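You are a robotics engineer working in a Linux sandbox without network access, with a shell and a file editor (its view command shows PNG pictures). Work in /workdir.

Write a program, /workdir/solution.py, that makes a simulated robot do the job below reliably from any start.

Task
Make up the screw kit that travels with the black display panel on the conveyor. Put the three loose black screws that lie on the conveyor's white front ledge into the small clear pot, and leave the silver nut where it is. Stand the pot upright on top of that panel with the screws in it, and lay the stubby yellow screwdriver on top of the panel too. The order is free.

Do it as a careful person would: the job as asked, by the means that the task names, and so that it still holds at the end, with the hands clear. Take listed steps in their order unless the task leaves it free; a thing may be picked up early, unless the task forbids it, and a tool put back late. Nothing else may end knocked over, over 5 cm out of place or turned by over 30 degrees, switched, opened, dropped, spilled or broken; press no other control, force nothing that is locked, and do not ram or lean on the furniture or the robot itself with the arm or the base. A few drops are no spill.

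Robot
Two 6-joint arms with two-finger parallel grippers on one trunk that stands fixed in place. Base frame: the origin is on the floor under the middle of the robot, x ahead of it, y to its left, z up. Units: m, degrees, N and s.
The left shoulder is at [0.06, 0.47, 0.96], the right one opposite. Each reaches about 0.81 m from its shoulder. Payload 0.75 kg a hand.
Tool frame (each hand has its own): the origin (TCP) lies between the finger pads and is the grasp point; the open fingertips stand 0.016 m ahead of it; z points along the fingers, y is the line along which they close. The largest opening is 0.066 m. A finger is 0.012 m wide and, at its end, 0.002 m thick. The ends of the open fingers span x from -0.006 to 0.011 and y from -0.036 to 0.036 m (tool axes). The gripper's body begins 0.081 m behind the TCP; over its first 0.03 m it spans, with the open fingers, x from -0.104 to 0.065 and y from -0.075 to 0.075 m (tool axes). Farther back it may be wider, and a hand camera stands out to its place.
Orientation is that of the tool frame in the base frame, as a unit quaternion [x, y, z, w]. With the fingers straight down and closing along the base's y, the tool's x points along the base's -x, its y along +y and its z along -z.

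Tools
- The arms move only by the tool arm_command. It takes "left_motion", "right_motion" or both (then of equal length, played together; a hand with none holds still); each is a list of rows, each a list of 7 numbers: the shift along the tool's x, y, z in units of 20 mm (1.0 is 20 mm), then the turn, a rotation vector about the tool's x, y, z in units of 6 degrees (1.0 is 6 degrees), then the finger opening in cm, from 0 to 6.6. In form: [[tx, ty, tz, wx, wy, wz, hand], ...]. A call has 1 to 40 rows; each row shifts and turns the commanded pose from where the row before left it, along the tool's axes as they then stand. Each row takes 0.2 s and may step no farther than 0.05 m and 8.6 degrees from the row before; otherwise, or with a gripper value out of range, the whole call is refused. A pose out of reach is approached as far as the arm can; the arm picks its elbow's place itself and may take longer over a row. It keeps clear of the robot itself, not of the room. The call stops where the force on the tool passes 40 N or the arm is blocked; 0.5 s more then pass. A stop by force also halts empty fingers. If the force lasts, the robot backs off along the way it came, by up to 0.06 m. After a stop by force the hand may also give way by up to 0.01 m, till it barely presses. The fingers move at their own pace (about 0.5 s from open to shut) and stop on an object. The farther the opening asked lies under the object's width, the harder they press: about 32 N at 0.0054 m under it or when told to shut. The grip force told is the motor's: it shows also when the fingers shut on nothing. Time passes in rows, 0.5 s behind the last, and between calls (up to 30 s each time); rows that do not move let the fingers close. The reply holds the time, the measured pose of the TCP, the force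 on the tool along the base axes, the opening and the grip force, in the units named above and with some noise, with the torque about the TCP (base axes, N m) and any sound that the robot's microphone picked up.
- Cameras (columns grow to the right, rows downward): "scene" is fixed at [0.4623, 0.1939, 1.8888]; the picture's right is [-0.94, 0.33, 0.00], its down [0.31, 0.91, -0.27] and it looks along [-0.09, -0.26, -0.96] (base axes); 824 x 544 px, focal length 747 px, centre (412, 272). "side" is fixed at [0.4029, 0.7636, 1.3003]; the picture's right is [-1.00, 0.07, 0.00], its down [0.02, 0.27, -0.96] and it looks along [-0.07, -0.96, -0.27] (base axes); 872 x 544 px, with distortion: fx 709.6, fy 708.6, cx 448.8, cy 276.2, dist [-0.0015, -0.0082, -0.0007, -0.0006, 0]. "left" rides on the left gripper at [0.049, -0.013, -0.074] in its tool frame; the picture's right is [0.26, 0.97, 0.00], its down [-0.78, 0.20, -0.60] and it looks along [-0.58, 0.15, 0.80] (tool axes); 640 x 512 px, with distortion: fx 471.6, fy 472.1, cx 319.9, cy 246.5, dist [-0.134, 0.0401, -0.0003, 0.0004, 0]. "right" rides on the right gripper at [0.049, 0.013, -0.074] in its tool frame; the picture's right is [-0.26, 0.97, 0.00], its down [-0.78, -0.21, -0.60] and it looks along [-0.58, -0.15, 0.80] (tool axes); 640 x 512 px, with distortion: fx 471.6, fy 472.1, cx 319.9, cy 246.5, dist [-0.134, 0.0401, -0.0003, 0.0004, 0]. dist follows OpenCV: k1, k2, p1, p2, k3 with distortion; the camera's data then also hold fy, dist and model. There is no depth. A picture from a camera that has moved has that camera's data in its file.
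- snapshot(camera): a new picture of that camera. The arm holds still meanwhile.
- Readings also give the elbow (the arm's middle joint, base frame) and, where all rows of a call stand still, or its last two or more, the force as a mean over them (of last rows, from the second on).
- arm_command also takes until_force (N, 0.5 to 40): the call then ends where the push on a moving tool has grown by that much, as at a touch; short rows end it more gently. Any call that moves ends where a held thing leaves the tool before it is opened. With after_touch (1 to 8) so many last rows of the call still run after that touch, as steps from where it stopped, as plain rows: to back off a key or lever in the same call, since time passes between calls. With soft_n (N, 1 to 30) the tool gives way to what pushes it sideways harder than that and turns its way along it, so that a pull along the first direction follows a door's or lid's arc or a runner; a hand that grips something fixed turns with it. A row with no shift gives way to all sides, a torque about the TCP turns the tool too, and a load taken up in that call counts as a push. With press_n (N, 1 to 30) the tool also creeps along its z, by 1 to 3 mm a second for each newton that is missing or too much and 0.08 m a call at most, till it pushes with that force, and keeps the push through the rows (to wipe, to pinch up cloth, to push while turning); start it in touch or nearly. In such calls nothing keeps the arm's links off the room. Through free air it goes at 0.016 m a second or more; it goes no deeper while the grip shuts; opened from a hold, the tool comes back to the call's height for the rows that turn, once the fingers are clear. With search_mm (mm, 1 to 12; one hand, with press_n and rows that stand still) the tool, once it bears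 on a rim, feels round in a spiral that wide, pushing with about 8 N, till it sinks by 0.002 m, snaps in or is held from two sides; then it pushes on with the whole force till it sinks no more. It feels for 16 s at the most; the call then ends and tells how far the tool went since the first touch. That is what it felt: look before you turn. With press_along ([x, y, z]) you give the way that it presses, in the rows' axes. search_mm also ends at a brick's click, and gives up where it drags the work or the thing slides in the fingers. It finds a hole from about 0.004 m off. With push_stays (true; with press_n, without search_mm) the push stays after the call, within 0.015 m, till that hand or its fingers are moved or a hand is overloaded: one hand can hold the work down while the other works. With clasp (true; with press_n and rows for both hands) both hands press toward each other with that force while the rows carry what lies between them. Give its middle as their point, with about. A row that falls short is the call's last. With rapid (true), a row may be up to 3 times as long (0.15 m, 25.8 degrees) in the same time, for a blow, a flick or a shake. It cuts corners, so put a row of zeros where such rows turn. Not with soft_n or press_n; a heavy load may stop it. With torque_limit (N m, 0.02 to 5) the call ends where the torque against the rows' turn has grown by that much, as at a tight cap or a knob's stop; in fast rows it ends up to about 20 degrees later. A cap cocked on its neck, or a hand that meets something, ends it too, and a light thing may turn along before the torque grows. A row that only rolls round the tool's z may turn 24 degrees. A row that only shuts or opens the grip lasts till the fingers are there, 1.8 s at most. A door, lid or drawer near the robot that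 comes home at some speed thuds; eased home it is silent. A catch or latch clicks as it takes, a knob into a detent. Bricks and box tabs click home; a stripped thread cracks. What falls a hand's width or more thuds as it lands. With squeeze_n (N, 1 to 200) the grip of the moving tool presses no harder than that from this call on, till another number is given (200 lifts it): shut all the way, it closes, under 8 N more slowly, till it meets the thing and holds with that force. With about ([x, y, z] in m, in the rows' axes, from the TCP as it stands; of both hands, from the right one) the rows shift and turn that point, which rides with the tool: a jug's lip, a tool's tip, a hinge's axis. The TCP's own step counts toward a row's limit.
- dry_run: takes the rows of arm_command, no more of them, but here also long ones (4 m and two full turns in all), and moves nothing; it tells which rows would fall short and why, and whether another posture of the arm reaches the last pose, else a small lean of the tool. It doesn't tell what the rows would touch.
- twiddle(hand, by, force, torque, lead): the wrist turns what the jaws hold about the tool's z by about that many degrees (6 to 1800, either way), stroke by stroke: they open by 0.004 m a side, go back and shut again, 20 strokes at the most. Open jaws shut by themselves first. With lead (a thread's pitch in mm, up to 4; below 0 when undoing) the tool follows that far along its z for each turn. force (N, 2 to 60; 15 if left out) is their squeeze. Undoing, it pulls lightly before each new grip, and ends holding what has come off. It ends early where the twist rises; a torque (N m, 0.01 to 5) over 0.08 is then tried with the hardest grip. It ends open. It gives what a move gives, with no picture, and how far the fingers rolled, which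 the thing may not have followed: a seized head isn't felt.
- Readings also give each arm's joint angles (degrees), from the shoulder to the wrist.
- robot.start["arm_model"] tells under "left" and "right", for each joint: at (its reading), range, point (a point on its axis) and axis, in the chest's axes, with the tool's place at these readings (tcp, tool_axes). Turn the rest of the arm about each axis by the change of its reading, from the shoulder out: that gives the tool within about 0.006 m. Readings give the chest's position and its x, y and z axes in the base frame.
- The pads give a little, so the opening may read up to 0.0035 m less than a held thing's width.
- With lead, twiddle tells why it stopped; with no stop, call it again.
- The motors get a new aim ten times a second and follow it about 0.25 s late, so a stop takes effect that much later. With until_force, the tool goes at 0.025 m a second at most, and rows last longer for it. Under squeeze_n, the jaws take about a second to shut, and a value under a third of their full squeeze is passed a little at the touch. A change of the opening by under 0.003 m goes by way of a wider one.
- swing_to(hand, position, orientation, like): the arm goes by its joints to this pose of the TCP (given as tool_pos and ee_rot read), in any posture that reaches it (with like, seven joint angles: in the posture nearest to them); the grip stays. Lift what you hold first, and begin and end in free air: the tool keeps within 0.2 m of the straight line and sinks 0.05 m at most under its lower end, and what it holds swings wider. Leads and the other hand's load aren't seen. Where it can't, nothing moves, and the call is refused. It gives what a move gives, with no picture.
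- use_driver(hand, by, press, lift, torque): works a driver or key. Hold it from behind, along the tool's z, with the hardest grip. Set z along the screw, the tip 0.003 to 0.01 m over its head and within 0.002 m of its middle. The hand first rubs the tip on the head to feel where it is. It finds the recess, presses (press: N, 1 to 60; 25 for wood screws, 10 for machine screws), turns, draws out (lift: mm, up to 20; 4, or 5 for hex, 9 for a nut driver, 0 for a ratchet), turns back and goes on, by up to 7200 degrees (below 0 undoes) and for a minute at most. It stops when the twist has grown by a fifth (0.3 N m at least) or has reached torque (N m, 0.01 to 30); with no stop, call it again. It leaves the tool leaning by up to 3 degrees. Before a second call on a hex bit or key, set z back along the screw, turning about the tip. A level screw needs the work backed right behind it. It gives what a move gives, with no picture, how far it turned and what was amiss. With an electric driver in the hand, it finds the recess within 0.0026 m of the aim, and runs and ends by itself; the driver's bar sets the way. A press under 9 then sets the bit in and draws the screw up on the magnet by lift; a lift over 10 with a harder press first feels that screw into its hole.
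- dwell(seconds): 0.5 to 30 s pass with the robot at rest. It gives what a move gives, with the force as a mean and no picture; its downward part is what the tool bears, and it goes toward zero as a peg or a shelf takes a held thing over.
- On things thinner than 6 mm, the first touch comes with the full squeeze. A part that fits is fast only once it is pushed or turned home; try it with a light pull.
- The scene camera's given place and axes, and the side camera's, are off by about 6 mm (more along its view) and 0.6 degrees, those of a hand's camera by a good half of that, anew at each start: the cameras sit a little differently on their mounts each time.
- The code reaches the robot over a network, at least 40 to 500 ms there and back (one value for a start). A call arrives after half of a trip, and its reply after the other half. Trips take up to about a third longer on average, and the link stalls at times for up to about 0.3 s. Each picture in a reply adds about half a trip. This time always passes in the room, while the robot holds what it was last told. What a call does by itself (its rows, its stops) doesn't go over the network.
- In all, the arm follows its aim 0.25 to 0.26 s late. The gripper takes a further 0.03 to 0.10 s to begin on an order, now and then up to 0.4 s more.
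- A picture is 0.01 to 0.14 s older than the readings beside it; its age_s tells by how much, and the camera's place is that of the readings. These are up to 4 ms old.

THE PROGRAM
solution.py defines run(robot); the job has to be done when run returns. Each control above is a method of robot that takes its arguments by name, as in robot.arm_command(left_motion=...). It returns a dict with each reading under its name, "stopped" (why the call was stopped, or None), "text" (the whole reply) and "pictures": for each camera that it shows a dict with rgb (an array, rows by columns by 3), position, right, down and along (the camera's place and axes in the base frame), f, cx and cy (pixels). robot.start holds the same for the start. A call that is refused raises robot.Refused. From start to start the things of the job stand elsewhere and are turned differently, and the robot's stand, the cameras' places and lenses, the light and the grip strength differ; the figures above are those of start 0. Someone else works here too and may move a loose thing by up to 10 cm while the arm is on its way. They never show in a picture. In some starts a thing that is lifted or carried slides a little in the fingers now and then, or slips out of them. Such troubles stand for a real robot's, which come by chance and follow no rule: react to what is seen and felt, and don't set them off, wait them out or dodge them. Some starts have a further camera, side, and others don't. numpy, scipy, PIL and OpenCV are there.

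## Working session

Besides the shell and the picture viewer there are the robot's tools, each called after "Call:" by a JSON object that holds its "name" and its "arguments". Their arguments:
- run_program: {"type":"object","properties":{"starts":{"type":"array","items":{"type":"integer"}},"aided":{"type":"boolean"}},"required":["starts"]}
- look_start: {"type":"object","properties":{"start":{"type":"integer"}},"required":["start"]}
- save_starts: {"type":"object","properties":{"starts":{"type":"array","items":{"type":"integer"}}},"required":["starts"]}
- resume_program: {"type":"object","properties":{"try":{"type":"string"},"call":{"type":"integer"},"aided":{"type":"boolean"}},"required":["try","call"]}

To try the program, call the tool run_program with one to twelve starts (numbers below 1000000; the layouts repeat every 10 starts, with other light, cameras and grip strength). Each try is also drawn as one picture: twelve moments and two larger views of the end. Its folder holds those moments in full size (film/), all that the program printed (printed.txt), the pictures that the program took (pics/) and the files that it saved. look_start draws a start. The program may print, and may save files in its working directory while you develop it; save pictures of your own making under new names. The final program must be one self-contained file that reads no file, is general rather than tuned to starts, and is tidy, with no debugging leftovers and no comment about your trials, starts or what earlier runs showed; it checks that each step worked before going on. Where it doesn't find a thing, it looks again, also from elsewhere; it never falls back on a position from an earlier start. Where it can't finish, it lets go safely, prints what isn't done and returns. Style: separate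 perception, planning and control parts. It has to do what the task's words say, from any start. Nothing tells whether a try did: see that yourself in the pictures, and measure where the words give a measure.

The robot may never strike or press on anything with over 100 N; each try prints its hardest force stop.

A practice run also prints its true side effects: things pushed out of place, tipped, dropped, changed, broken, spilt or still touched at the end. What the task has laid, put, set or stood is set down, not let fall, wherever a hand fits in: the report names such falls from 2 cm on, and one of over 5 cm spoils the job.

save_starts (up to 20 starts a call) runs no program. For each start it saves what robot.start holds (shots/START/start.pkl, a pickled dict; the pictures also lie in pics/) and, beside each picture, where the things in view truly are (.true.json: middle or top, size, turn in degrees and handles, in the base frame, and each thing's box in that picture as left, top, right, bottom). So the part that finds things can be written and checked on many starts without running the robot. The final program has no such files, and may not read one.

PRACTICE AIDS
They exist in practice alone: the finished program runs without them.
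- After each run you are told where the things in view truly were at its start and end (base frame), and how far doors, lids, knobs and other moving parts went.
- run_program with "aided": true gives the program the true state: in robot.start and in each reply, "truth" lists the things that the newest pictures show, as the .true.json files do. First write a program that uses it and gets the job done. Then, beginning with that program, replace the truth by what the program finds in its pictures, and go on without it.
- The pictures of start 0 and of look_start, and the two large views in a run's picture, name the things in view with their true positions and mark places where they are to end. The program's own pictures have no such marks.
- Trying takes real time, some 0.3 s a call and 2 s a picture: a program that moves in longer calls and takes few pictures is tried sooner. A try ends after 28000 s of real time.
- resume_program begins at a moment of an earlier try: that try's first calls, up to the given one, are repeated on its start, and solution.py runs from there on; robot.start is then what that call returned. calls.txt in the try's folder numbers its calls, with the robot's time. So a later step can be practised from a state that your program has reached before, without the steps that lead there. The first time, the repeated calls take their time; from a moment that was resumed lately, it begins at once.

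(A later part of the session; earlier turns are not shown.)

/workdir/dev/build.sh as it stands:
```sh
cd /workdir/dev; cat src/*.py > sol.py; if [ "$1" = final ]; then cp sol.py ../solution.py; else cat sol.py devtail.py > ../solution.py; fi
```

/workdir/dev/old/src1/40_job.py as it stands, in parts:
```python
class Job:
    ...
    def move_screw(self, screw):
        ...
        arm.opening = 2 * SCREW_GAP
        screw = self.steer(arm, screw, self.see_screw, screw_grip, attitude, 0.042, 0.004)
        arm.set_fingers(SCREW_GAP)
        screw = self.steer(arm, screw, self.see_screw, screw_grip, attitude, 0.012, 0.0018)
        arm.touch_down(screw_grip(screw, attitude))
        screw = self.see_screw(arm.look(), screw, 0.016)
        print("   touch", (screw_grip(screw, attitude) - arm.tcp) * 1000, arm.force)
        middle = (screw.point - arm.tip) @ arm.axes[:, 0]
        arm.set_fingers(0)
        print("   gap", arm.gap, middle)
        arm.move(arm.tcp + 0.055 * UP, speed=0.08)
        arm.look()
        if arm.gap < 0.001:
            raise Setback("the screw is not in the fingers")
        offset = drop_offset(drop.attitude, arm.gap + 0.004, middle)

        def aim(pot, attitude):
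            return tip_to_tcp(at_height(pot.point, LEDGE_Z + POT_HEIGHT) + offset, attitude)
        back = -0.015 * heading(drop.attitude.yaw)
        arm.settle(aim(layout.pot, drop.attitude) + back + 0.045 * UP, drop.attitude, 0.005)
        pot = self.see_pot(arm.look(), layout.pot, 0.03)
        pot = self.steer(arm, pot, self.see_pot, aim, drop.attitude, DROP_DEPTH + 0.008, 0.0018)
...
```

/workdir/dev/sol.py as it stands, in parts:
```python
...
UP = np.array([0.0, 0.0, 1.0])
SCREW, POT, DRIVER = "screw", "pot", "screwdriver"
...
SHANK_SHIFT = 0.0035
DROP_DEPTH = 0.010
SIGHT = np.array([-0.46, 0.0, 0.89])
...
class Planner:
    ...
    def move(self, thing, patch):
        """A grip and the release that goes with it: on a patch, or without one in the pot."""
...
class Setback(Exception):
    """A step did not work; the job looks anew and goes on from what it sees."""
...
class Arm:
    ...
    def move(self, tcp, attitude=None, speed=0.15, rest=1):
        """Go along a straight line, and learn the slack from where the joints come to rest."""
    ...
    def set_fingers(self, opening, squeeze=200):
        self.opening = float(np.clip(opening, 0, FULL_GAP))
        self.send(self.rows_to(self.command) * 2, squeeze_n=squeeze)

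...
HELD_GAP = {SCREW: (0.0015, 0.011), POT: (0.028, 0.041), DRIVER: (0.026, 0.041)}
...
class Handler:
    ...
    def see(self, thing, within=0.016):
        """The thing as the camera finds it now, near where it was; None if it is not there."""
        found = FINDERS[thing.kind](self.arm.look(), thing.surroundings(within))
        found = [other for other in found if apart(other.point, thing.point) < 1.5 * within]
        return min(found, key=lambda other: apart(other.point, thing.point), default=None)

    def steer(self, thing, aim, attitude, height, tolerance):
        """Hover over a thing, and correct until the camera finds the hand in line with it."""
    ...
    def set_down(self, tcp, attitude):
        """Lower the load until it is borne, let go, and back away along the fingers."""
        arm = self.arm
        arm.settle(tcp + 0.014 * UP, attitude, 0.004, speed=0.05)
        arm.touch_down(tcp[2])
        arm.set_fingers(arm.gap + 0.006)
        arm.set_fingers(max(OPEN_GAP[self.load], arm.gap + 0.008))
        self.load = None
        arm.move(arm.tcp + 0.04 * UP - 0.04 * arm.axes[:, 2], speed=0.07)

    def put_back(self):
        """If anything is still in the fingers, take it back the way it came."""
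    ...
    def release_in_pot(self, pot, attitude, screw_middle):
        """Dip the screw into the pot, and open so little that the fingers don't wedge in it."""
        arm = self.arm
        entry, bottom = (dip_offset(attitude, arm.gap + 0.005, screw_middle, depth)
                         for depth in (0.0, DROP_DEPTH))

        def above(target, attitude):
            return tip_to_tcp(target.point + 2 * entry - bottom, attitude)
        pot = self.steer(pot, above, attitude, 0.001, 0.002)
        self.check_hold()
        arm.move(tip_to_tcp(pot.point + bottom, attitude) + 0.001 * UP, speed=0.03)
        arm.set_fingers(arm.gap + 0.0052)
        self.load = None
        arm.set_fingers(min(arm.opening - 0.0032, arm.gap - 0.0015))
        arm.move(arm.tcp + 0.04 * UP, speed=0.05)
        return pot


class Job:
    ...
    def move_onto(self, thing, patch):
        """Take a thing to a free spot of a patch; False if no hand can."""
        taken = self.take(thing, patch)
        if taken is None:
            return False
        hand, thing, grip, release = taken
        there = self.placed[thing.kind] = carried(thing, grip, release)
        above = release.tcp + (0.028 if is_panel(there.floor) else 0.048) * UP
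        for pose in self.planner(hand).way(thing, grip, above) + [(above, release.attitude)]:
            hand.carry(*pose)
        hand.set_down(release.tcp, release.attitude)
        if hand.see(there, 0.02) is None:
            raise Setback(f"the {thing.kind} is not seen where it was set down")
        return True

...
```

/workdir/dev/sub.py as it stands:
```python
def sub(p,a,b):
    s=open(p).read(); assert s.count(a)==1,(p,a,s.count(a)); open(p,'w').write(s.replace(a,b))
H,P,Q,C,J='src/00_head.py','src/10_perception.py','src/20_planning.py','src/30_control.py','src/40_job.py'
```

View /workdir/pics/t.png

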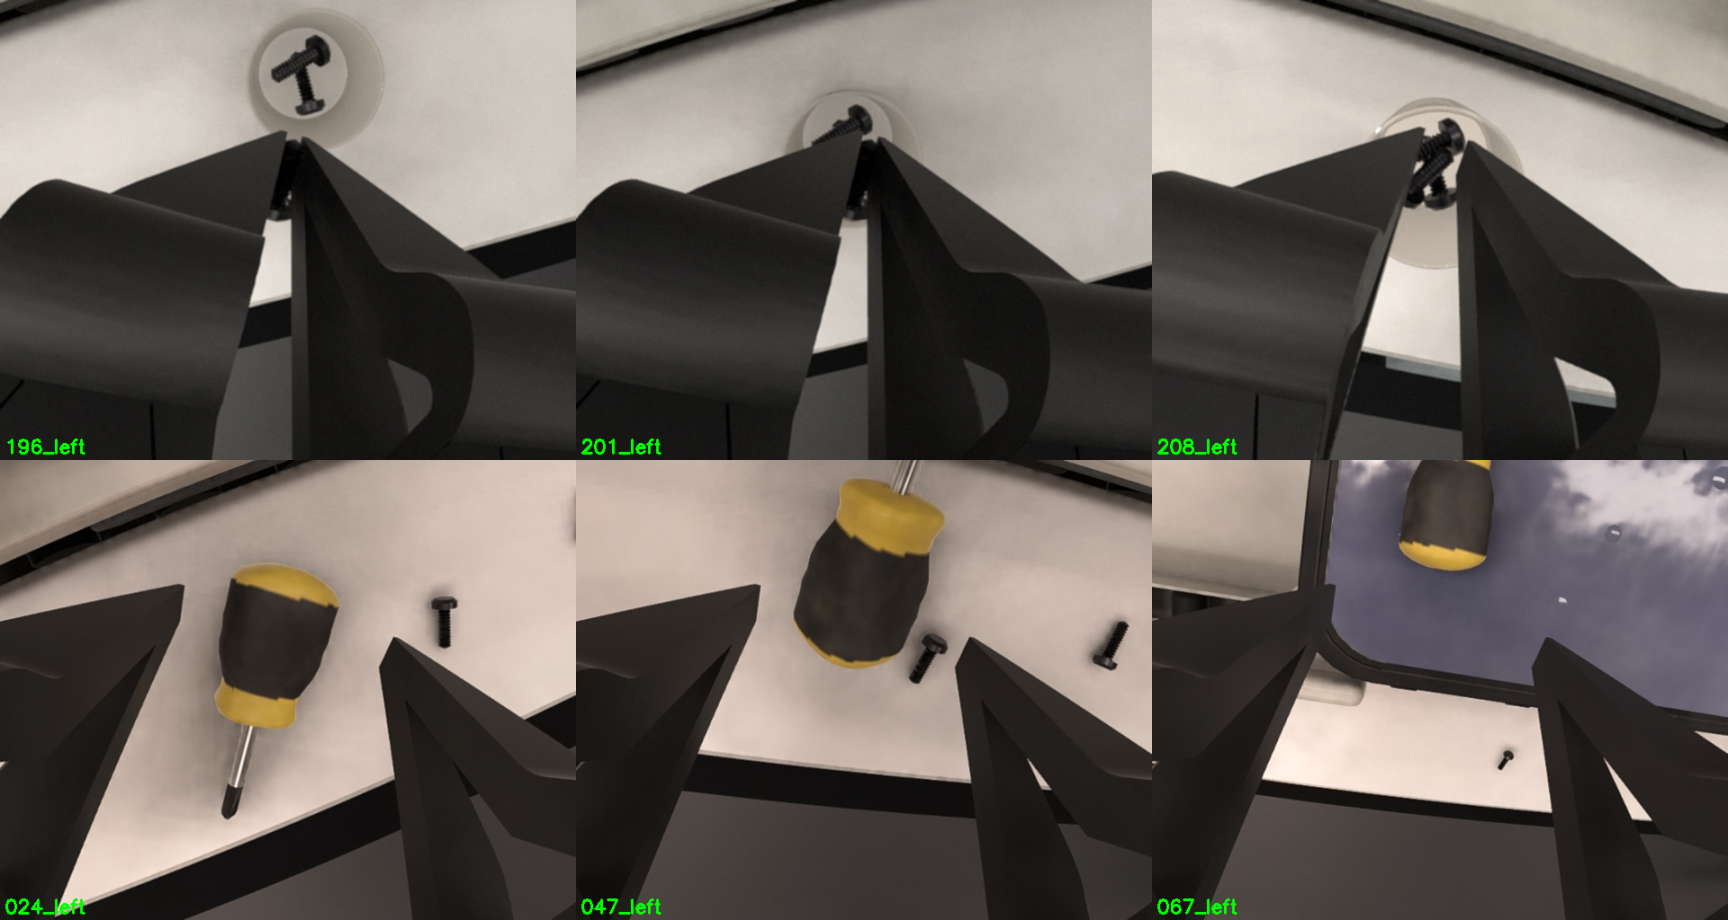

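```bash
cd /workdir/dev; python3 - <<'E'
from sub import *
sub(Q,"DROP_DEPTH = 0.010","DROP_DEPTH = 0.003")
sub(J,'''        """Dip the screw into the pot, and open so little that the fingers don't wedge in it."""''','''        """Dip the screw into the pot and let go; the fingers leave it shut, so they don't wedge."""''')
sub(J,'''        pot = self.steer(pot, above, attitude, 0.001, 0.002)''','''        pot = self.steer(pot, above, attitude, 0.011 - DROP_DEPTH, 0.002)''')
sub(J,'''        self.load = None
        arm.set_fingers(min(arm.opening - 0.0032, arm.gap - 0.0015))
        arm.move(arm.tcp + 0.04 * UP, speed=0.05)
''','''        arm.set_fingers(0)
        arm.move(arm.tcp + 0.04 * UP, speed=0.05)
        if arm.gap > HELD_GAP[SCREW][0]:
            raise Setback("the screw is still between the fingers")
        self.load = None
''')
sub(J,'''        if hand.see(there, 0.02) is None:
            raise Setback(f"the {thing.kind} is not seen where it was set down")
''','')
E
sh build.sh
```

```text
(no output)
```

Call:
{"name": "run_program", "arguments": {"starts": [132], "aided": true}}

```text
start 132: the program ran to its end; ended at 355 s after 195 calls; force stops 0; side effects: none; picture: runs/021_start132/film.png
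truly, at the start (base frame, m): black screw middle [0.323, -0.078, 0.903], turned -90.0 degrees; small pot middle [0.332, -0.027, 0.915], turned -175.0 degrees; black screw middle [0.323, 0.058, 0.903], turned -90.0 degrees; black screw middle [0.303, 0.132, 0.903], turned -90.0 degrees; display panel middle [0.512, 0.069, 1.011], turned -90.0 degrees; stubby screwdriver middle [0.306, 0.263, 0.916], turned -148.0 degrees; front panel screw middle [0.442, 0.024, 1.022], turned to 1440.0 degrees (shut 0.0, open 1440.0); conveyor roller middle [0.391, -0.456, 0.881], turned to -0.0 degrees (shut 0.0, open 360.0); conveyor roller middle [0.391, -0.506, 0.881], turned to -0.0 degrees (shut 0.0, open 360.0); conveyor roller middle [0.391, -0.405, 0.881], turned to 0.0 degrees (shut 0.0, open 360.0); conveyor roller middle [0.391, -0.557, 0.881], turned to -0.0 degrees (shut 0.0, open 360.0); conveyor roller middle [0.391, 0.205, 0.881], turned to 0.0 degrees (shut 0.0, open 360.0); conveyor roller middle [0.391, 0.256, 0.881], turned to 0.0 degrees (shut 0.0, open 360.0); conveyor roller middle [0.391, 0.154, 0.881], turned to 0.0 degrees (shut 0.0, open 360.0); conveyor roller middle [0.391, -0.354, 0.881], turned to 0.0 degrees (shut 0.0, open 360.0); steel nut middle [0.313, 0.37, 0.903], turned -90.0 degrees
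truly, at the end (base frame, m): black screw middle [0.496, 0.13, 1.027], turned -46.0 degrees; small pot middle [0.492, 0.132, 1.035], turned -159.0 degrees; black screw middle [0.489, 0.134, 1.032], turned 133.0 degrees; black screw middle [0.495, 0.135, 1.03], turned -104.0 degrees; display panel middle [0.512, 0.069, 1.011], turned -90.0 degrees; stubby screwdriver middle [0.492, 0.223, 1.036], turned -165.0 degrees; steel nut middle [0.313, 0.37, 0.903], turned -90.0 degrees; conveyor roller middle [0.391, 0.459, 0.881], turned to 0.0 degrees (shut 0.0, open 360.0); conveyor roller middle [0.391, -0.456, 0.881], turned to -0.0 degrees (shut 0.0, open 360.0); conveyor roller middle [0.391, -0.506, 0.881], turned to -0.0 degrees (shut 0.0, open 360.0); conveyor roller middle [0.391, 0.51, 0.881], turned to 0.0 degrees (shut 0.0, open 360.0); conveyor roller middle [0.391, 0.408, 0.881], turned to 0.0 degrees (shut 0.0, open 360.0); conveyor roller middle [0.391, -0.405, 0.881], turned to 0.0 degrees (shut 0.0, open 360.0); conveyor roller middle [0.391, -0.557, 0.881], turned to -0.0 degrees (shut 0.0, open 360.0); conveyor roller middle [0.391, 0.56, 0.881], turned to 0.0 degrees (shut 0.0, open 360.0); conveyor roller middle [0.391, 0.357, 0.881], turned to 0.0 degrees (shut 0.0, open 360.0)
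truly, parts that move: front panel screw turns from 0 (shut) to 1440 (open) degrees: 1440 at the start, 1440 to 1440 on the way, 1440 at the end; conveyor roller turns from 0 (shut) to 360 (open) degrees: -0 at the start, -0 to -0 on the way, -0 at the end; conveyor roller turns from 0 (shut) to 360 (open) degrees: -0 at the start, -0 to -0 on the way, -0 at the end; conveyor roller turns from 0 (shut) to 360 (open) degrees: 0 at the start, 0 to 0 on the way, 0 at the end; conveyor roller turns from 0 (shut) to 360 (open) degrees: -0 at the start, -0 to -0 on the way, -0 at the end; conveyor roller turns from 0 (shut) to 360 (open) degrees: 0 at the start, -1.7 to 0 on the way, -1.7 at the end; conveyor roller turns from 0 (shut) to 360 (open) degrees: 0 at the start, 0 to 0 on the way, 0 at the end; conveyor roller turns from 0 (shut) to 360 (open) degrees: 0 at the start, -1.7 to 0 on the way, -1.7 at the end
Done: the pot with the screws and the screwdriver are on the panel
```

```bash
cd /workdir/dev; python3 - <<'E'
from sub import *
sub(Q,"DROP_DEPTH = 0.003","DROP_DEPTH = 0.007")
sub(J,"0.011 - DROP_DEPTH, 0.002)","0.004, 0.002)")
E
sh build.sh; awk 'length>100' src/*.py; grep -B2 -A2 "set_fingers.*gap 0.00[5-9]" ../runs/021_start132/trace.txt | grep -v "^>" | cut -c1-150
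```

```text
~  r t=155.1 to [ 0.3213 -0.0241  0.9455] by [  1.9   0.7 -13.4] err [-0.6 -0.3  0.3] F [1.4 3.2 5.9] gap 0.0032
~    set_fingers tcp [ 0.321  -0.0249  0.9448] F [-3.9 -3.8  1.2] gap 0.0086
~    set_fingers tcp [ 0.3211 -0.025   0.9445] F [-1.9 -2.4  1. ] gap 0.0
~  r t=160.4 to [ 0.3211 -0.025   0.9845] by [ 0.  0. 40.] err [ 1.1 -2.1  2. ] F [-0.3 -1.  -7.6] gap 0.0
--
~  l t=217.3 to [ 0.324  -0.0298  0.9421] by [ -0.3  -3.  -12.3] err [-0.5  0.6 -1.6] F [ 1.  -0.4  4.7] gap 0.0035
~    set_fingers tcp [ 0.3229 -0.0299  0.9374] F [ 0.  -3.1  4. ] gap 0.0086
~    set_fingers tcp [ 0.3225 -0.0283  0.9368] F [-6.8 17.5 -2.5] gap 0.0
~  l t=222.5 to [ 0.3225 -0.0283  0.9768] by [ 0.  0. 40.] err [-0.2 -2.1 -3.7] F [-1.8  2.5 -9.2] gap 0.0
--
~  l t=285.6 to [ 0.3289 -0.0299  0.9418] by [ -2.1  -1.2 -10.3] err [ 0.4  0.5 -1.4] F [ 4.1 -7.1  6.2] gap 0.0035
~    set_fingers tcp [ 0.3288 -0.0287  0.9396] F [-6.2 13.3 -1.7] gap 0.009
~    set_fingers tcp [ 0.3285 -0.0296  0.9389] F [ 4.4 -8.   5.1] gap 0.0
~  l t=290.7 to [ 0.3285 -0.0296  0.9789] by [ 0.  0. 40.] err [-1.4  1.8 -1.6] F [ -2.4   3.5 -10. ] gap 0.0
```

Call:
{"name": "run_program", "arguments": {"starts": [136,138,139,140,141,142,143,144,145,146,147,148]}}

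```text
start 136: the program ran to its end; ended at 332 s after 198 calls; force stops 0; side effects: none; picture: runs/022_start136/film.png
truly, at the start (base frame, m): black screw middle [0.373, -0.178, 0.903], turned -90.0 degrees; small pot middle [0.374, -0.108, 0.915], turned -23.0 degrees; black screw middle [0.373, -0.042, 0.903], turned -90.0 degrees; black screw middle [0.353, 0.032, 0.903], turned -90.0 degrees; display panel middle [0.562, -0.031, 1.011], turned -90.0 degrees; stubby screwdriver middle [0.354, 0.101, 0.916], turned 138.0 degrees; front panel screw middle [0.492, -0.076, 1.022], turned to 1440.0 degrees (shut 0.0, open 1440.0); conveyor roller middle [0.441, 0.46, 0.881], turned to 0.0 degrees (shut 0.0, open 360.0); conveyor roller middle [0.441, 0.511, 0.881], turned to 0.0 degrees (shut 0.0, open 360.0); conveyor roller middle [0.441, -0.2, 0.881], turned to 0.0 degrees (shut 0.0, open 360.0); conveyor roller middle [0.441, 0.41, 0.881], turned to 0.0 degrees (shut 0.0, open 360.0); conveyor roller middle [0.441, -0.149, 0.881], turned to 0.0 degrees (shut 0.0, open 360.0); conveyor roller middle [0.441, -0.251, 0.881], turned to 0.0 degrees (shut 0.0, open 360.0); conveyor roller middle [0.441, 0.562, 0.881], turned to 0.0 degrees (shut 0.0, open 360.0); conveyor roller middle [0.441, -0.098, 0.881], turned to 0.0 degrees (shut 0.0, open 360.0); steel nut middle [0.363, 0.27, 0.903], turned -90.0 degrees
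truly, at the end (base frame, m): black screw middle [0.542, 0.068, 1.027], turned -91.0 degrees; small pot middle [0.544, 0.071, 1.035], turned -10.0 degrees; black screw middle [0.546, 0.064, 1.031], turned -150.0 degrees; black screw middle [0.542, 0.075, 1.027], turned -79.0 degrees; display panel middle [0.562, -0.031, 1.011], turned -90.0 degrees; stubby screwdriver middle [0.56, 0.14, 1.036], turned 167.0 degrees; conveyor roller middle [0.441, -0.454, 0.881], turned to 0.0 degrees (shut 0.0, open 360.0); conveyor roller middle [0.441, -0.505, 0.881], turned to 0.0 degrees (shut 0.0, open 360.0); conveyor roller middle [0.441, 0.46, 0.881], turned to 0.0 degrees (shut 0.0, open 360.0); conveyor roller middle [0.441, -0.403, 0.881], turned to 0.0 degrees (shut 0.0, open 360.0); conveyor roller middle [0.441, 0.511, 0.881], turned to 0.0 degrees (shut 0.0, open 360.0); conveyor roller middle [0.441, 0.41, 0.881], turned to 0.0 degrees (shut 0.0, open 360.0); conveyor roller middle [0.441, 0.562, 0.881], turned to 0.0 degrees (shut 0.0, open 360.0); steel nut middle [0.363, 0.27, 0.903], turned -90.0 degrees; conveyor roller middle [0.441, -0.352, 0.881], turned to 0.0 degrees (shut 0.0, open 360.0); conveyor roller middle [0.441, 0.359, 0.881], turned to 0.0 degrees (shut 0.0, open 360.0)
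truly, parts that move: front panel screw turns from 0 (shut) to 1440 (open) degrees: 1440 at the start, 1440 to 1440 on the way, 1440 at the end; conveyor roller turns from 0 (shut) to 360 (open) degrees: 0 at the start, 0 to 0 on the way, 0 at the end; conveyor roller turns from 0 (shut) to 360 (open) degrees: 0 at the start, 0 to 0 on the way, 0 at the end; conveyor roller turns from 0 (shut) to 360 (open) degrees: 0 at the start, 0 to 0 on the way, 0 at the end; conveyor roller turns from 0 (shut) to 360 (open) degrees: 0 at the start, 0 to 0 on the way, 0 at the end; conveyor roller turns from 0 (shut) to 360 (open) degrees: 0 at the start, 0 to 0 on the way, 0 at the end; conveyor roller turns from 0 (shut) to 360 (open) degrees: 0 at the start, 0 to 0 on the way, 0 at the end; conveyor roller turns from 0 (shut) to 360 (open) degrees: 0 at the start, 0 to 0 on the way, 0 at the end
Done: the pot with the screws and the screwdriver are on the panel

start 138: the program ran to its end; ended at 289 s after 188 calls; force stops 0; side effects: none; picture: runs/022_start138/film.png
truly, at the start (base frame, m): black screw middle [0.323, -0.078, 0.903], turned -90.0 degrees; small pot middle [0.303, -0.029, 0.915], turned 135.0 degrees; black screw middle [0.323, 0.058, 0.903], turned -90.0 degrees; black screw middle [0.303, 0.132, 0.903], turned -90.0 degrees; display panel middle [0.512, 0.069, 1.011], turned -90.0 degrees; stubby screwdriver middle [0.294, 0.232, 0.916], turned 30.0 degrees; front panel screw middle [0.442, 0.024, 1.022], turned to 1440.0 degrees (shut 0.0, open 1440.0); conveyor roller middle [0.391, 0.154, 0.881], turned to 0.0 degrees (shut 0.0, open 360.0); conveyor roller middle [0.391, 0.205, 0.881], turned to 0.0 degrees (shut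 0.0, open 360.0); conveyor roller middle [0.391, 0.103, 0.881], turned to 0.0 degrees (shut 0.0, open 360.0); conveyor roller middle [0.391, 0.256, 0.881], turned to 0.0 degrees (shut 0.0, open 360.0); conveyor roller middle [0.391, -0.1, 0.881], turned to 0.0 degrees (shut 0.0, open 360.0); conveyor roller middle [0.391, -0.049, 0.881], turned to 0.0 degrees (shut 0.0, open 360.0); conveyor roller middle [0.391, -0.151, 0.881], turned to 0.0 degrees (shut 0.0, open 360.0); conveyor roller middle [0.391, 0.052, 0.881], turned to 0.0 degrees (shut 0.0, open 360.0); conveyor roller middle [0.391, 0.306, 0.881], turned to 0.0 degrees (shut 0.0, open 360.0)
truly, at the end (base frame, m): black screw middle [0.489, 0.14, 1.034], turned -73.0 degrees; small pot middle [0.493, 0.146, 1.035], turned 169.0 degrees; black screw middle [0.491, 0.148, 1.027], turned -84.0 degrees; black screw middle [0.494, 0.144, 1.029], turned 96.0 degrees; display panel middle [0.512, 0.069, 1.011], turned -90.0 degrees; stubby screwdriver middle [0.494, 0.239, 1.036], turned 17.0 degrees; steel nut middle [0.313, 0.37, 0.903], turned -90.0 degrees; conveyor roller middle [0.391, -0.456, 0.881], turned to -0.0 degrees (shut 0.0, open 360.0); conveyor roller middle [0.391, 0.459, 0.881], turned to 0.0 degrees (shut 0.0, open 360.0); conveyor roller middle [0.391, -0.506, 0.881], turned to -0.0 degrees (shut 0.0, open 360.0); conveyor roller middle [0.391, 0.51, 0.881], turned to 0.0 degrees (shut 0.0, open 360.0); conveyor roller middle [0.391, -0.405, 0.881], turned to 0.0 degrees (shut 0.0, open 360.0); conveyor roller middle [0.391, 0.408, 0.881], turned to 0.0 degrees (shut 0.0, open 360.0); conveyor roller middle [0.391, 0.56, 0.881], turned to 0.0 degrees (shut 0.0, open 360.0); conveyor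 roller middle [0.391, -0.557, 0.881], turned to -0.0 degrees (shut 0.0, open 360.0); conveyor roller middle [0.391, -0.354, 0.881], turned to 0.0 degrees (shut 0.0, open 360.0)
truly, parts that move: front panel screw turns from 0 (shut) to 1440 (open) degrees: 1440 at the start, 1440 to 1440 on the way, 1440 at the end; conveyor roller turns from 0 (shut) to 360 (open) degrees: 0 at the start, 0 to 0 on the way, 0 at the end; conveyor roller turns from 0 (shut) to 360 (open) degrees: 0 at the start, 0 to 0.1 on the way, 0.1 at the end; conveyor roller turns from 0 (shut) to 360 (open) degrees: 0 at the start, 0 to 0.1 on the way, 0.1 at the end; conveyor roller turns from 0 (shut) to 360 (open) degrees: 0 at the start, 0 to 0 on the way, 0 at the end; conveyor roller turns from 0 (shut) to 360 (open) degrees: 0 at the start, 0 to 0 on the way, 0 at the end; conveyor roller turns from 0 (shut) to 360 (open) degrees: 0 at the start, 0 to 0 on the way, 0 at the end; conveyor roller turns from 0 (shut) to 360 (open) degrees: 0 at the start, 0 to 0 on the way, 0 at the end
Setback: the screw is not seen where it was
Done: the pot with the screws and the screwdriver are on the panel

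start 139: the program ran to its end; ended at 393 s after 248 calls; force stops 0; side effects: none; picture: runs/022_start139/film.png
truly, at the start (base frame, m): black screw middle [0.323, -0.178, 0.903], turned -90.0 degrees; small pot middle [0.306, -0.095, 0.915], turned 26.0 degrees; black screw middle [0.323, -0.042, 0.903], turned -90.0 degrees; black screw middle [0.303, 0.032, 0.903], turned -90.0 degrees; display panel middle [0.512, -0.031, 1.011], turned -90.0 degrees; stubby screwdriver middle [0.283, 0.133, 0.916], turned -126.0 degrees; front panel screw middle [0.442, -0.076, 1.022], turned to 1440.0 degrees (shut 0.0, open 1440.0); conveyor roller middle [0.391, 0.46, 0.881], turned to 0.0 degrees (shut 0.0, open 360.0); conveyor roller middle [0.391, 0.511, 0.881], turned to 0.0 degrees (shut 0.0, open 360.0); conveyor roller middle [0.391, 0.41, 0.881], turned to 0.0 degrees (shut 0.0, open 360.0); conveyor roller middle [0.391, 0.562, 0.881], turned to 0.0 degrees (shut 0.0, open 360.0); conveyor roller middle [0.391, -0.098, 0.881], turned to 0.0 degrees (shut 0.0, open 360.0); conveyor roller middle [0.391, -0.149, 0.881], turned to 0.0 degrees (shut 0.0, open 360.0); conveyor roller middle [0.391, 0.359, 0.881], turned to 0.0 degrees (shut 0.0, open 360.0); conveyor roller middle [0.391, -0.048, 0.881], turned to 0.0 degrees (shut 0.0, open 360.0); conveyor roller middle [0.391, -0.2, 0.881], turned to 0.0 degrees (shut 0.0, open 360.0)
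truly, at the end (base frame, m): black screw middle [0.491, 0.064, 1.031], turned 9.0 degrees; small pot middle [0.489, 0.064, 1.035], turned 59.0 degrees; black screw middle [0.488, 0.061, 1.027], turned -61.0 degrees; black screw middle [0.492, 0.065, 1.036], turned 140.0 degrees; display panel middle [0.512, -0.031, 1.011], turned -90.0 degrees; stubby screwdriver middle [0.498, 0.139, 1.036], turned 167.0 degrees; conveyor roller middle [0.391, -0.454, 0.881], turned to 0.0 degrees (shut 0.0, open 360.0); conveyor roller middle [0.391, -0.505, 0.881], turned to 0.0 degrees (shut 0.0, open 360.0); conveyor roller middle [0.391, -0.403, 0.881], turned to 0.0 degrees (shut 0.0, open 360.0); conveyor roller middle [0.391, -0.556, 0.881], turned to -0.0 degrees (shut 0.0, open 360.0); conveyor roller middle [0.391, -0.352, 0.881], turned to 0.0 degrees (shut 0.0, open 360.0); conveyor roller middle [0.391, -0.606, 0.881], turned to -0.0 degrees (shut 0.0, open 360.0); steel nut middle [0.313, 0.27, 0.903], turned -90.0 degrees; conveyor roller middle [0.391, 0.308, 0.881], turned to 0.0 degrees (shut 0.0, open 360.0); conveyor roller middle [0.391, -0.657, 0.881], turned to -0.0 degrees (shut 0.0, open 360.0); conveyor roller middle [0.391, -0.251, 0.881], turned to 0.0 degrees (shut 0.0, open 360.0)
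truly, parts that move: front panel screw turns from 0 (shut) to 1440 (open) degrees: 1440 at the start, 1440 to 1440 on the way, 1440 at the end; conveyor roller turns from 0 (shut) to 360 (open) degrees: 0 at the start, 0 to 0 on the way, 0 at the end; conveyor roller turns from 0 (shut) to 360 (open) degrees: 0 at the start, 0 to 0 on the way, 0 at the end; conveyor roller turns from 0 (shut) to 360 (open) degrees: 0 at the start, 0 to 0 on the way, 0 at the end; conveyor roller turns from 0 (shut) to 360 (open) degrees: 0 at the start, 0 to 0 on the way, 0 at the end; conveyor roller turns from 0 (shut) to 360 (open) degrees: 0 at the start, -0.2 to 0 on the way, -0.2 at the end; conveyor roller turns from 0 (shut) to 360 (open) degrees: 0 at the start, -0.1 to 0 on the way, -0.1 at the end; conveyor roller turns from 0 (shut) to 360 (open) degrees: 0 at the start, 0 to 0 on the way, 0 at the end
Setback: the screwdriver is not seen where it was
Setback: the fingertips do not come down beside the screw
Done: the pot with the screws and the screwdriver are on the panel

start 140: the program ran to its end; ended at 167 s after 109 calls; force stops 0; side effects: none; picture: runs/022_start140/film.png
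truly, at the start (base frame, m): black screw middle [0.373, -0.178, 0.903], turned -90.0 degrees; small pot middle [0.349, -0.094, 0.915], turned -158.0 degrees; black screw middle [0.373, -0.042, 0.903], turned -90.0 degrees; black screw middle [0.353, 0.032, 0.903], turned -90.0 degrees; display panel middle [0.562, -0.031, 1.011], turned -90.0 degrees; stubby screwdriver middle [0.357, 0.163, 0.916], turned -148.0 degrees; front panel screw middle [0.492, -0.076, 1.022], turned to 1440.0 degrees (shut 0.0, open 1440.0); conveyor roller middle [0.441, 0.46, 0.881], turned to 0.0 degrees (shut 0.0, open 360.0); conveyor roller middle [0.441, 0.511, 0.881], turned to 0.0 degrees (shut 0.0, open 360.0); conveyor roller middle [0.441, 0.41, 0.881], turned to 0.0 degrees (shut 0.0, open 360.0); conveyor roller middle [0.441, 0.562, 0.881], turned to 0.0 degrees (shut 0.0, open 360.0); conveyor roller middle [0.441, 0.359, 0.881], turned to 0.0 degrees (shut 0.0, open 360.0); steel nut middle [0.363, 0.27, 0.903], turned -90.0 degrees; conveyor roller middle [0.441, -0.149, 0.881], turned to 0.0 degrees (shut 0.0, open 360.0); conveyor roller middle [0.441, -0.098, 0.881], turned to 0.0 degrees (shut 0.0, open 360.0); conveyor roller middle [0.441, -0.2, 0.881], turned to 0.0 degrees (shut 0.0, open 360.0)
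truly, at the end (base frame, m): black screw middle [0.373, -0.178, 0.903], turned -90.0 degrees; small pot middle [0.353, -0.096, 0.915], turned -143.0 degrees; black screw middle [0.358, -0.099, 0.908], turned 157.0 degrees; black screw middle [0.353, 0.032, 0.903], turned -90.0 degrees; display panel middle [0.562, -0.031, 1.011], turned -90.0 degrees; stubby screwdriver middle [0.546, 0.143, 1.036], turned 171.0 degrees; conveyor roller middle [0.441, 0.105, 0.881], turned to 0.0 degrees (shut 0.0, open 360.0); conveyor roller middle [0.441, 0.156, 0.881], turned to 0.0 degrees (shut 0.0, open 360.0); front panel screw middle [0.492, -0.076, 1.022], turned to 1440.0 degrees (shut 0.0, open 1440.0); conveyor roller middle [0.441, 0.206, 0.881], turned to 0.0 degrees (shut 0.0, open 360.0); fixture pallet middle [0.562, -0.093, 0.956], turned -90.0 degrees; steel nut middle [0.363, 0.27, 0.903], turned -90.0 degrees; conveyor roller middle [0.441, 0.257, 0.881], turned to 0.0 degrees (shut 0.0, open 360.0); conveyor roller middle [0.441, 0.308, 0.881], turned to 0.0 degrees (shut 0.0, open 360.0); rear panel screw middle [0.632, -0.076, 1.022], turned to 1440.0 degrees (shut 0.0, open 1440.0); conveyor roller middle [0.441, 0.359, 0.881], turned to 0.0 degrees (shut 0.0, open 360.0)
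truly, parts that move: front panel screw turns from 0 (shut) to 1440 (open) degrees: 1440 at the start, 1440 to 1440 on the way, 1440 at the end; conveyor roller turns from 0 (shut) to 360 (open) degrees: 0 at the start, 0 to 0 on the way, 0 at the end; conveyor roller turns from 0 (shut) to 360 (open) degrees: 0 at the start, 0 to 0 on the way, 0 at the end; conveyor roller turns from 0 (shut) to 360 (open) degrees: 0 at the start, 0 to 0 on the way, 0 at the end; conveyor roller turns from 0 (shut) to 360 (open) degrees: 0 at the start, 0 to 0 on the way, 0 at the end; conveyor roller turns from 0 (shut) to 360 (open) degrees: 0 at the start, 0 to 0 on the way, 0 at the end; conveyor roller turns from 0 (shut) to 360 (open) degrees: 0 at the start, 0 to 0 on the way, 0 at the end; conveyor roller turns from 0 (shut) to 360 (open) degrees: 0 at the start, 0 to 0 on the way, 0 at the end
Setback: the screw is not held: the gap is 0 mm
Setback: a pose is out of reach
Setback: a pose is out of reach
Setback: a pose is out of reach
Setback: a pose is out of reach
Setback: a pose is out of reach
Setback: a pose is out of reach
Setback: a pose is out of reach
Setback: a pose is out of reach
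Setback: a pose is out of reach
Setback: a pose is out of reach
Setback: a pose is out of reach
Setback: a pose is out of reach
Setback: a pose is out of reach
Setback: a pose is out of reach
Setback: a pose is out of reach
Setback: a pose is out of reach
Setback: a pose is out of reach
Setback: a pose is out of reach
Setback: a pose is out of reach
Setback: a pose is out of reach
Setback: a pose is out of reach
Setback: a pose is out of reach
Setback: a pose is out of reach
Setback: a pose is out of reach
Setback: a pose is out of reach
Setback: a pose is out of reach
Setback: a pose is out of reach
Setback: a pose is out of reach
Setback: a pose is out of reach
Setback: a pose is out of reach
Setback: a pose is out of reach
Setback: a pose is out of reach
Setback: a pose is out of reach
Setback: a pose is out of reach
Setback: a pose is out of reach
Setback: a pose is out of reach
Setback: a pose is out of reach
Setback: a pose is out of reach
Setback: a pose is out of reach
Setback: a pose is out of reach
Setback: a pose is out of reach
Setback: a pose is out of reach
Not done: the pot is not on the panel; only 1 of 3 screws were seen in the pot

start 141: the program ran to its end; ended at 314 s after 182 calls; force stops 0; side effects: none; picture: runs/022_start141/film.png
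truly, at the start (base frame, m): black screw middle [0.323, -0.128, 0.903], turned -90.0 degrees; small pot middle [0.321, -0.043, 0.915], turned -31.0 degrees; black screw middle [0.323, 0.008, 0.903], turned -90.0 degrees; black screw middle [0.303, 0.082, 0.903], turned -90.0 degrees; display panel middle [0.512, 0.019, 1.011], turned -90.0 degrees; stubby screwdriver middle [0.31, 0.206, 0.916], turned 14.0 degrees; front panel screw middle [0.442, -0.026, 1.022], turned to 1440.0 degrees (shut 0.0, open 1440.0); conveyor roller middle [0.391, 0.104, 0.881], turned to 0.0 degrees (shut 0.0, open 360.0); conveyor roller middle [0.391, 0.155, 0.881], turned to 0.0 degrees (shut 0.0, open 360.0); conveyor roller middle [0.391, -0.099, 0.881], turned to 0.0 degrees (shut 0.0, open 360.0); conveyor roller middle [0.391, -0.15, 0.881], turned to 0.0 degrees (shut 0.0, open 360.0); conveyor roller middle [0.391, 0.053, 0.881], turned to 0.0 degrees (shut 0.0, open 360.0); conveyor roller middle [0.391, 0.206, 0.881], turned to 0.0 degrees (shut 0.0, open 360.0); conveyor roller middle [0.391, -0.048, 0.881], turned to 0.0 degrees (shut 0.0, open 360.0); conveyor roller middle [0.391, -0.201, 0.881], turned to 0.0 degrees (shut 0.0, open 360.0); steel nut middle [0.313, 0.32, 0.903], turned -90.0 degrees
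truly, at the end (base frame, m): black screw middle [0.486, 0.101, 1.027], turned -73.0 degrees; small pot middle [0.486, 0.096, 1.035], turned 4.0 degrees; black screw middle [0.486, 0.092, 1.032], turned -78.0 degrees; black screw middle [0.488, 0.098, 1.031], turned 45.0 degrees; display panel middle [0.512, 0.019, 1.011], turned -90.0 degrees; stubby screwdriver middle [0.492, 0.177, 1.036], turned 0.0 degrees; conveyor roller middle [0.391, -0.455, 0.881], turned to 0.0 degrees (shut 0.0, open 360.0); conveyor roller middle [0.391, -0.506, 0.881], turned to -0.0 degrees (shut 0.0, open 360.0); steel nut middle [0.313, 0.32, 0.903], turned -90.0 degrees; conveyor roller middle [0.391, 0.46, 0.881], turned to 0.0 degrees (shut 0.0, open 360.0); conveyor roller middle [0.391, -0.404, 0.881], turned to 0.0 degrees (shut 0.0, open 360.0); conveyor roller middle [0.391, 0.409, 0.881], turned to 0.0 degrees (shut 0.0, open 360.0); conveyor roller middle [0.391, -0.556, 0.881], turned to -0.0 degrees (shut 0.0, open 360.0); conveyor roller middle [0.391, -0.353, 0.881], turned to 0.0 degrees (shut 0.0, open 360.0); conveyor roller middle [0.391, 0.358, 0.881], turned to 0.0 degrees (shut 0.0, open 360.0); conveyor roller middle [0.391, -0.607, 0.881], turned to -0.0 degrees (shut 0.0, open 360.0)
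truly, parts that move: front panel screw turns from 0 (shut) to 1440 (open) degrees: 1440 at the start, 1440 to 1440 on the way, 1440 at the end; conveyor roller turns from 0 (shut) to 360 (open) degrees: 0 at the start, -0.1 to 0 on the way, -0.1 at the end; conveyor roller turns from 0 (shut) to 360 (open) degrees: 0 at the start, 0 to 0 on the way, -0 at the end; conveyor roller turns from 0 (shut) to 360 (open) degrees: 0 at the start, 0 to 0 on the way, -0 at the end; conveyor roller turns from 0 (shut) to 360 (open) degrees: 0 at the start, 0 to 0 on the way, -0 at the end; conveyor roller turns from 0 (shut) to 360 (open) degrees: 0 at the start, -0.1 to 0 on the way, -0.1 at the end; conveyor roller turns from 0 (shut) to 360 (open) degrees: 0 at the start, 0 to 0 on the way, 0 at the end; conveyor roller turns from 0 (shut) to 360 (open) degrees: 0 at the start, -0.1 to 0 on the way, -0.1 at the end
Done: the pot with the screws and the screwdriver are on the panel

start 142: the program ran to its end; ended at 263 s after 178 calls; force stops 0; side effects: none; picture: runs/022_start142/film.png
truly, at the start (base frame, m): black screw middle [0.323, -0.078, 0.903], turned -90.0 degrees; small pot middle [0.332, -0.027, 0.915], turned -175.0 degrees; black screw middle [0.323, 0.058, 0.903], turned -90.0 degrees; black screw middle [0.303, 0.132, 0.903], turned -90.0 degrees; display panel middle [0.512, 0.069, 1.011], turned -90.0 degrees; stubby screwdriver middle [0.306, 0.263, 0.916], turned -148.0 degrees; front panel screw middle [0.442, 0.024, 1.022], turned to 1440.0 degrees (shut 0.0, open 1440.0); conveyor roller middle [0.391, -0.456, 0.881], turned to -0.0 degrees (shut 0.0, open 360.0); conveyor roller middle [0.391, -0.506, 0.881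], turned to -0.0 degrees (shut 0.0, open 360.0); conveyor roller middle [0.391, -0.405, 0.881], turned to 0.0 degrees (shut 0.0, open 360.0); conveyor roller middle [0.391, -0.557, 0.881], turned to -0.0 degrees (shut 0.0, open 360.0); conveyor roller middle [0.391, 0.205, 0.881], turned to 0.0 degrees (shut 0.0, open 360.0); conveyor roller middle [0.391, 0.256, 0.881], turned to 0.0 degrees (shut 0.0, open 360.0); steel nut middle [0.313, 0.37, 0.903], turned -90.0 degrees; conveyor roller middle [0.391, -0.354, 0.881], turned to 0.0 degrees (shut 0.0, open 360.0); conveyor roller middle [0.391, 0.154, 0.881], turned to 0.0 degrees (shut 0.0, open 360.0)
truly, at the end (base frame, m): black screw middle [0.488, 0.143, 1.027], turned -173.0 degrees; small pot middle [0.491, 0.142, 1.035], turned -166.0 degrees; black screw middle [0.488, 0.142, 1.032], turned -68.0 degrees; black screw middle [0.494, 0.137, 1.03], turned -48.0 degrees; display panel middle [0.512, 0.069, 1.011], turned -90.0 degrees; stubby screwdriver middle [0.491, 0.226, 1.036], turned -180.0 degrees; steel nut middle [0.313, 0.37, 0.903], turned -90.0 degrees; conveyor roller middle [0.391, 0.459, 0.881], turned to 0.0 degrees (shut 0.0, open 360.0); conveyor roller middle [0.391, -0.456, 0.881], turned to -0.0 degrees (shut 0.0, open 360.0); conveyor roller middle [0.391, 0.51, 0.881], turned to 0.0 degrees (shut 0.0, open 360.0); conveyor roller middle [0.391, -0.506, 0.881], turned to -0.0 degrees (shut 0.0, open 360.0); conveyor roller middle [0.391, 0.408, 0.881], turned to 0.0 degrees (shut 0.0, open 360.0); conveyor roller middle [0.391, -0.405, 0.881], turned to 0.0 degrees (shut 0.0, open 360.0); conveyor roller middle [0.391, -0.557, 0.881], turned to -0.0 degrees (shut 0.0, open 360.0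); conveyor roller middle [0.391, 0.357, 0.881], turned to 0.0 degrees (shut 0.0, open 360.0); conveyor roller middle [0.391, -0.354, 0.881], turned to 0.0 degrees (shut 0.0, open 360.0)
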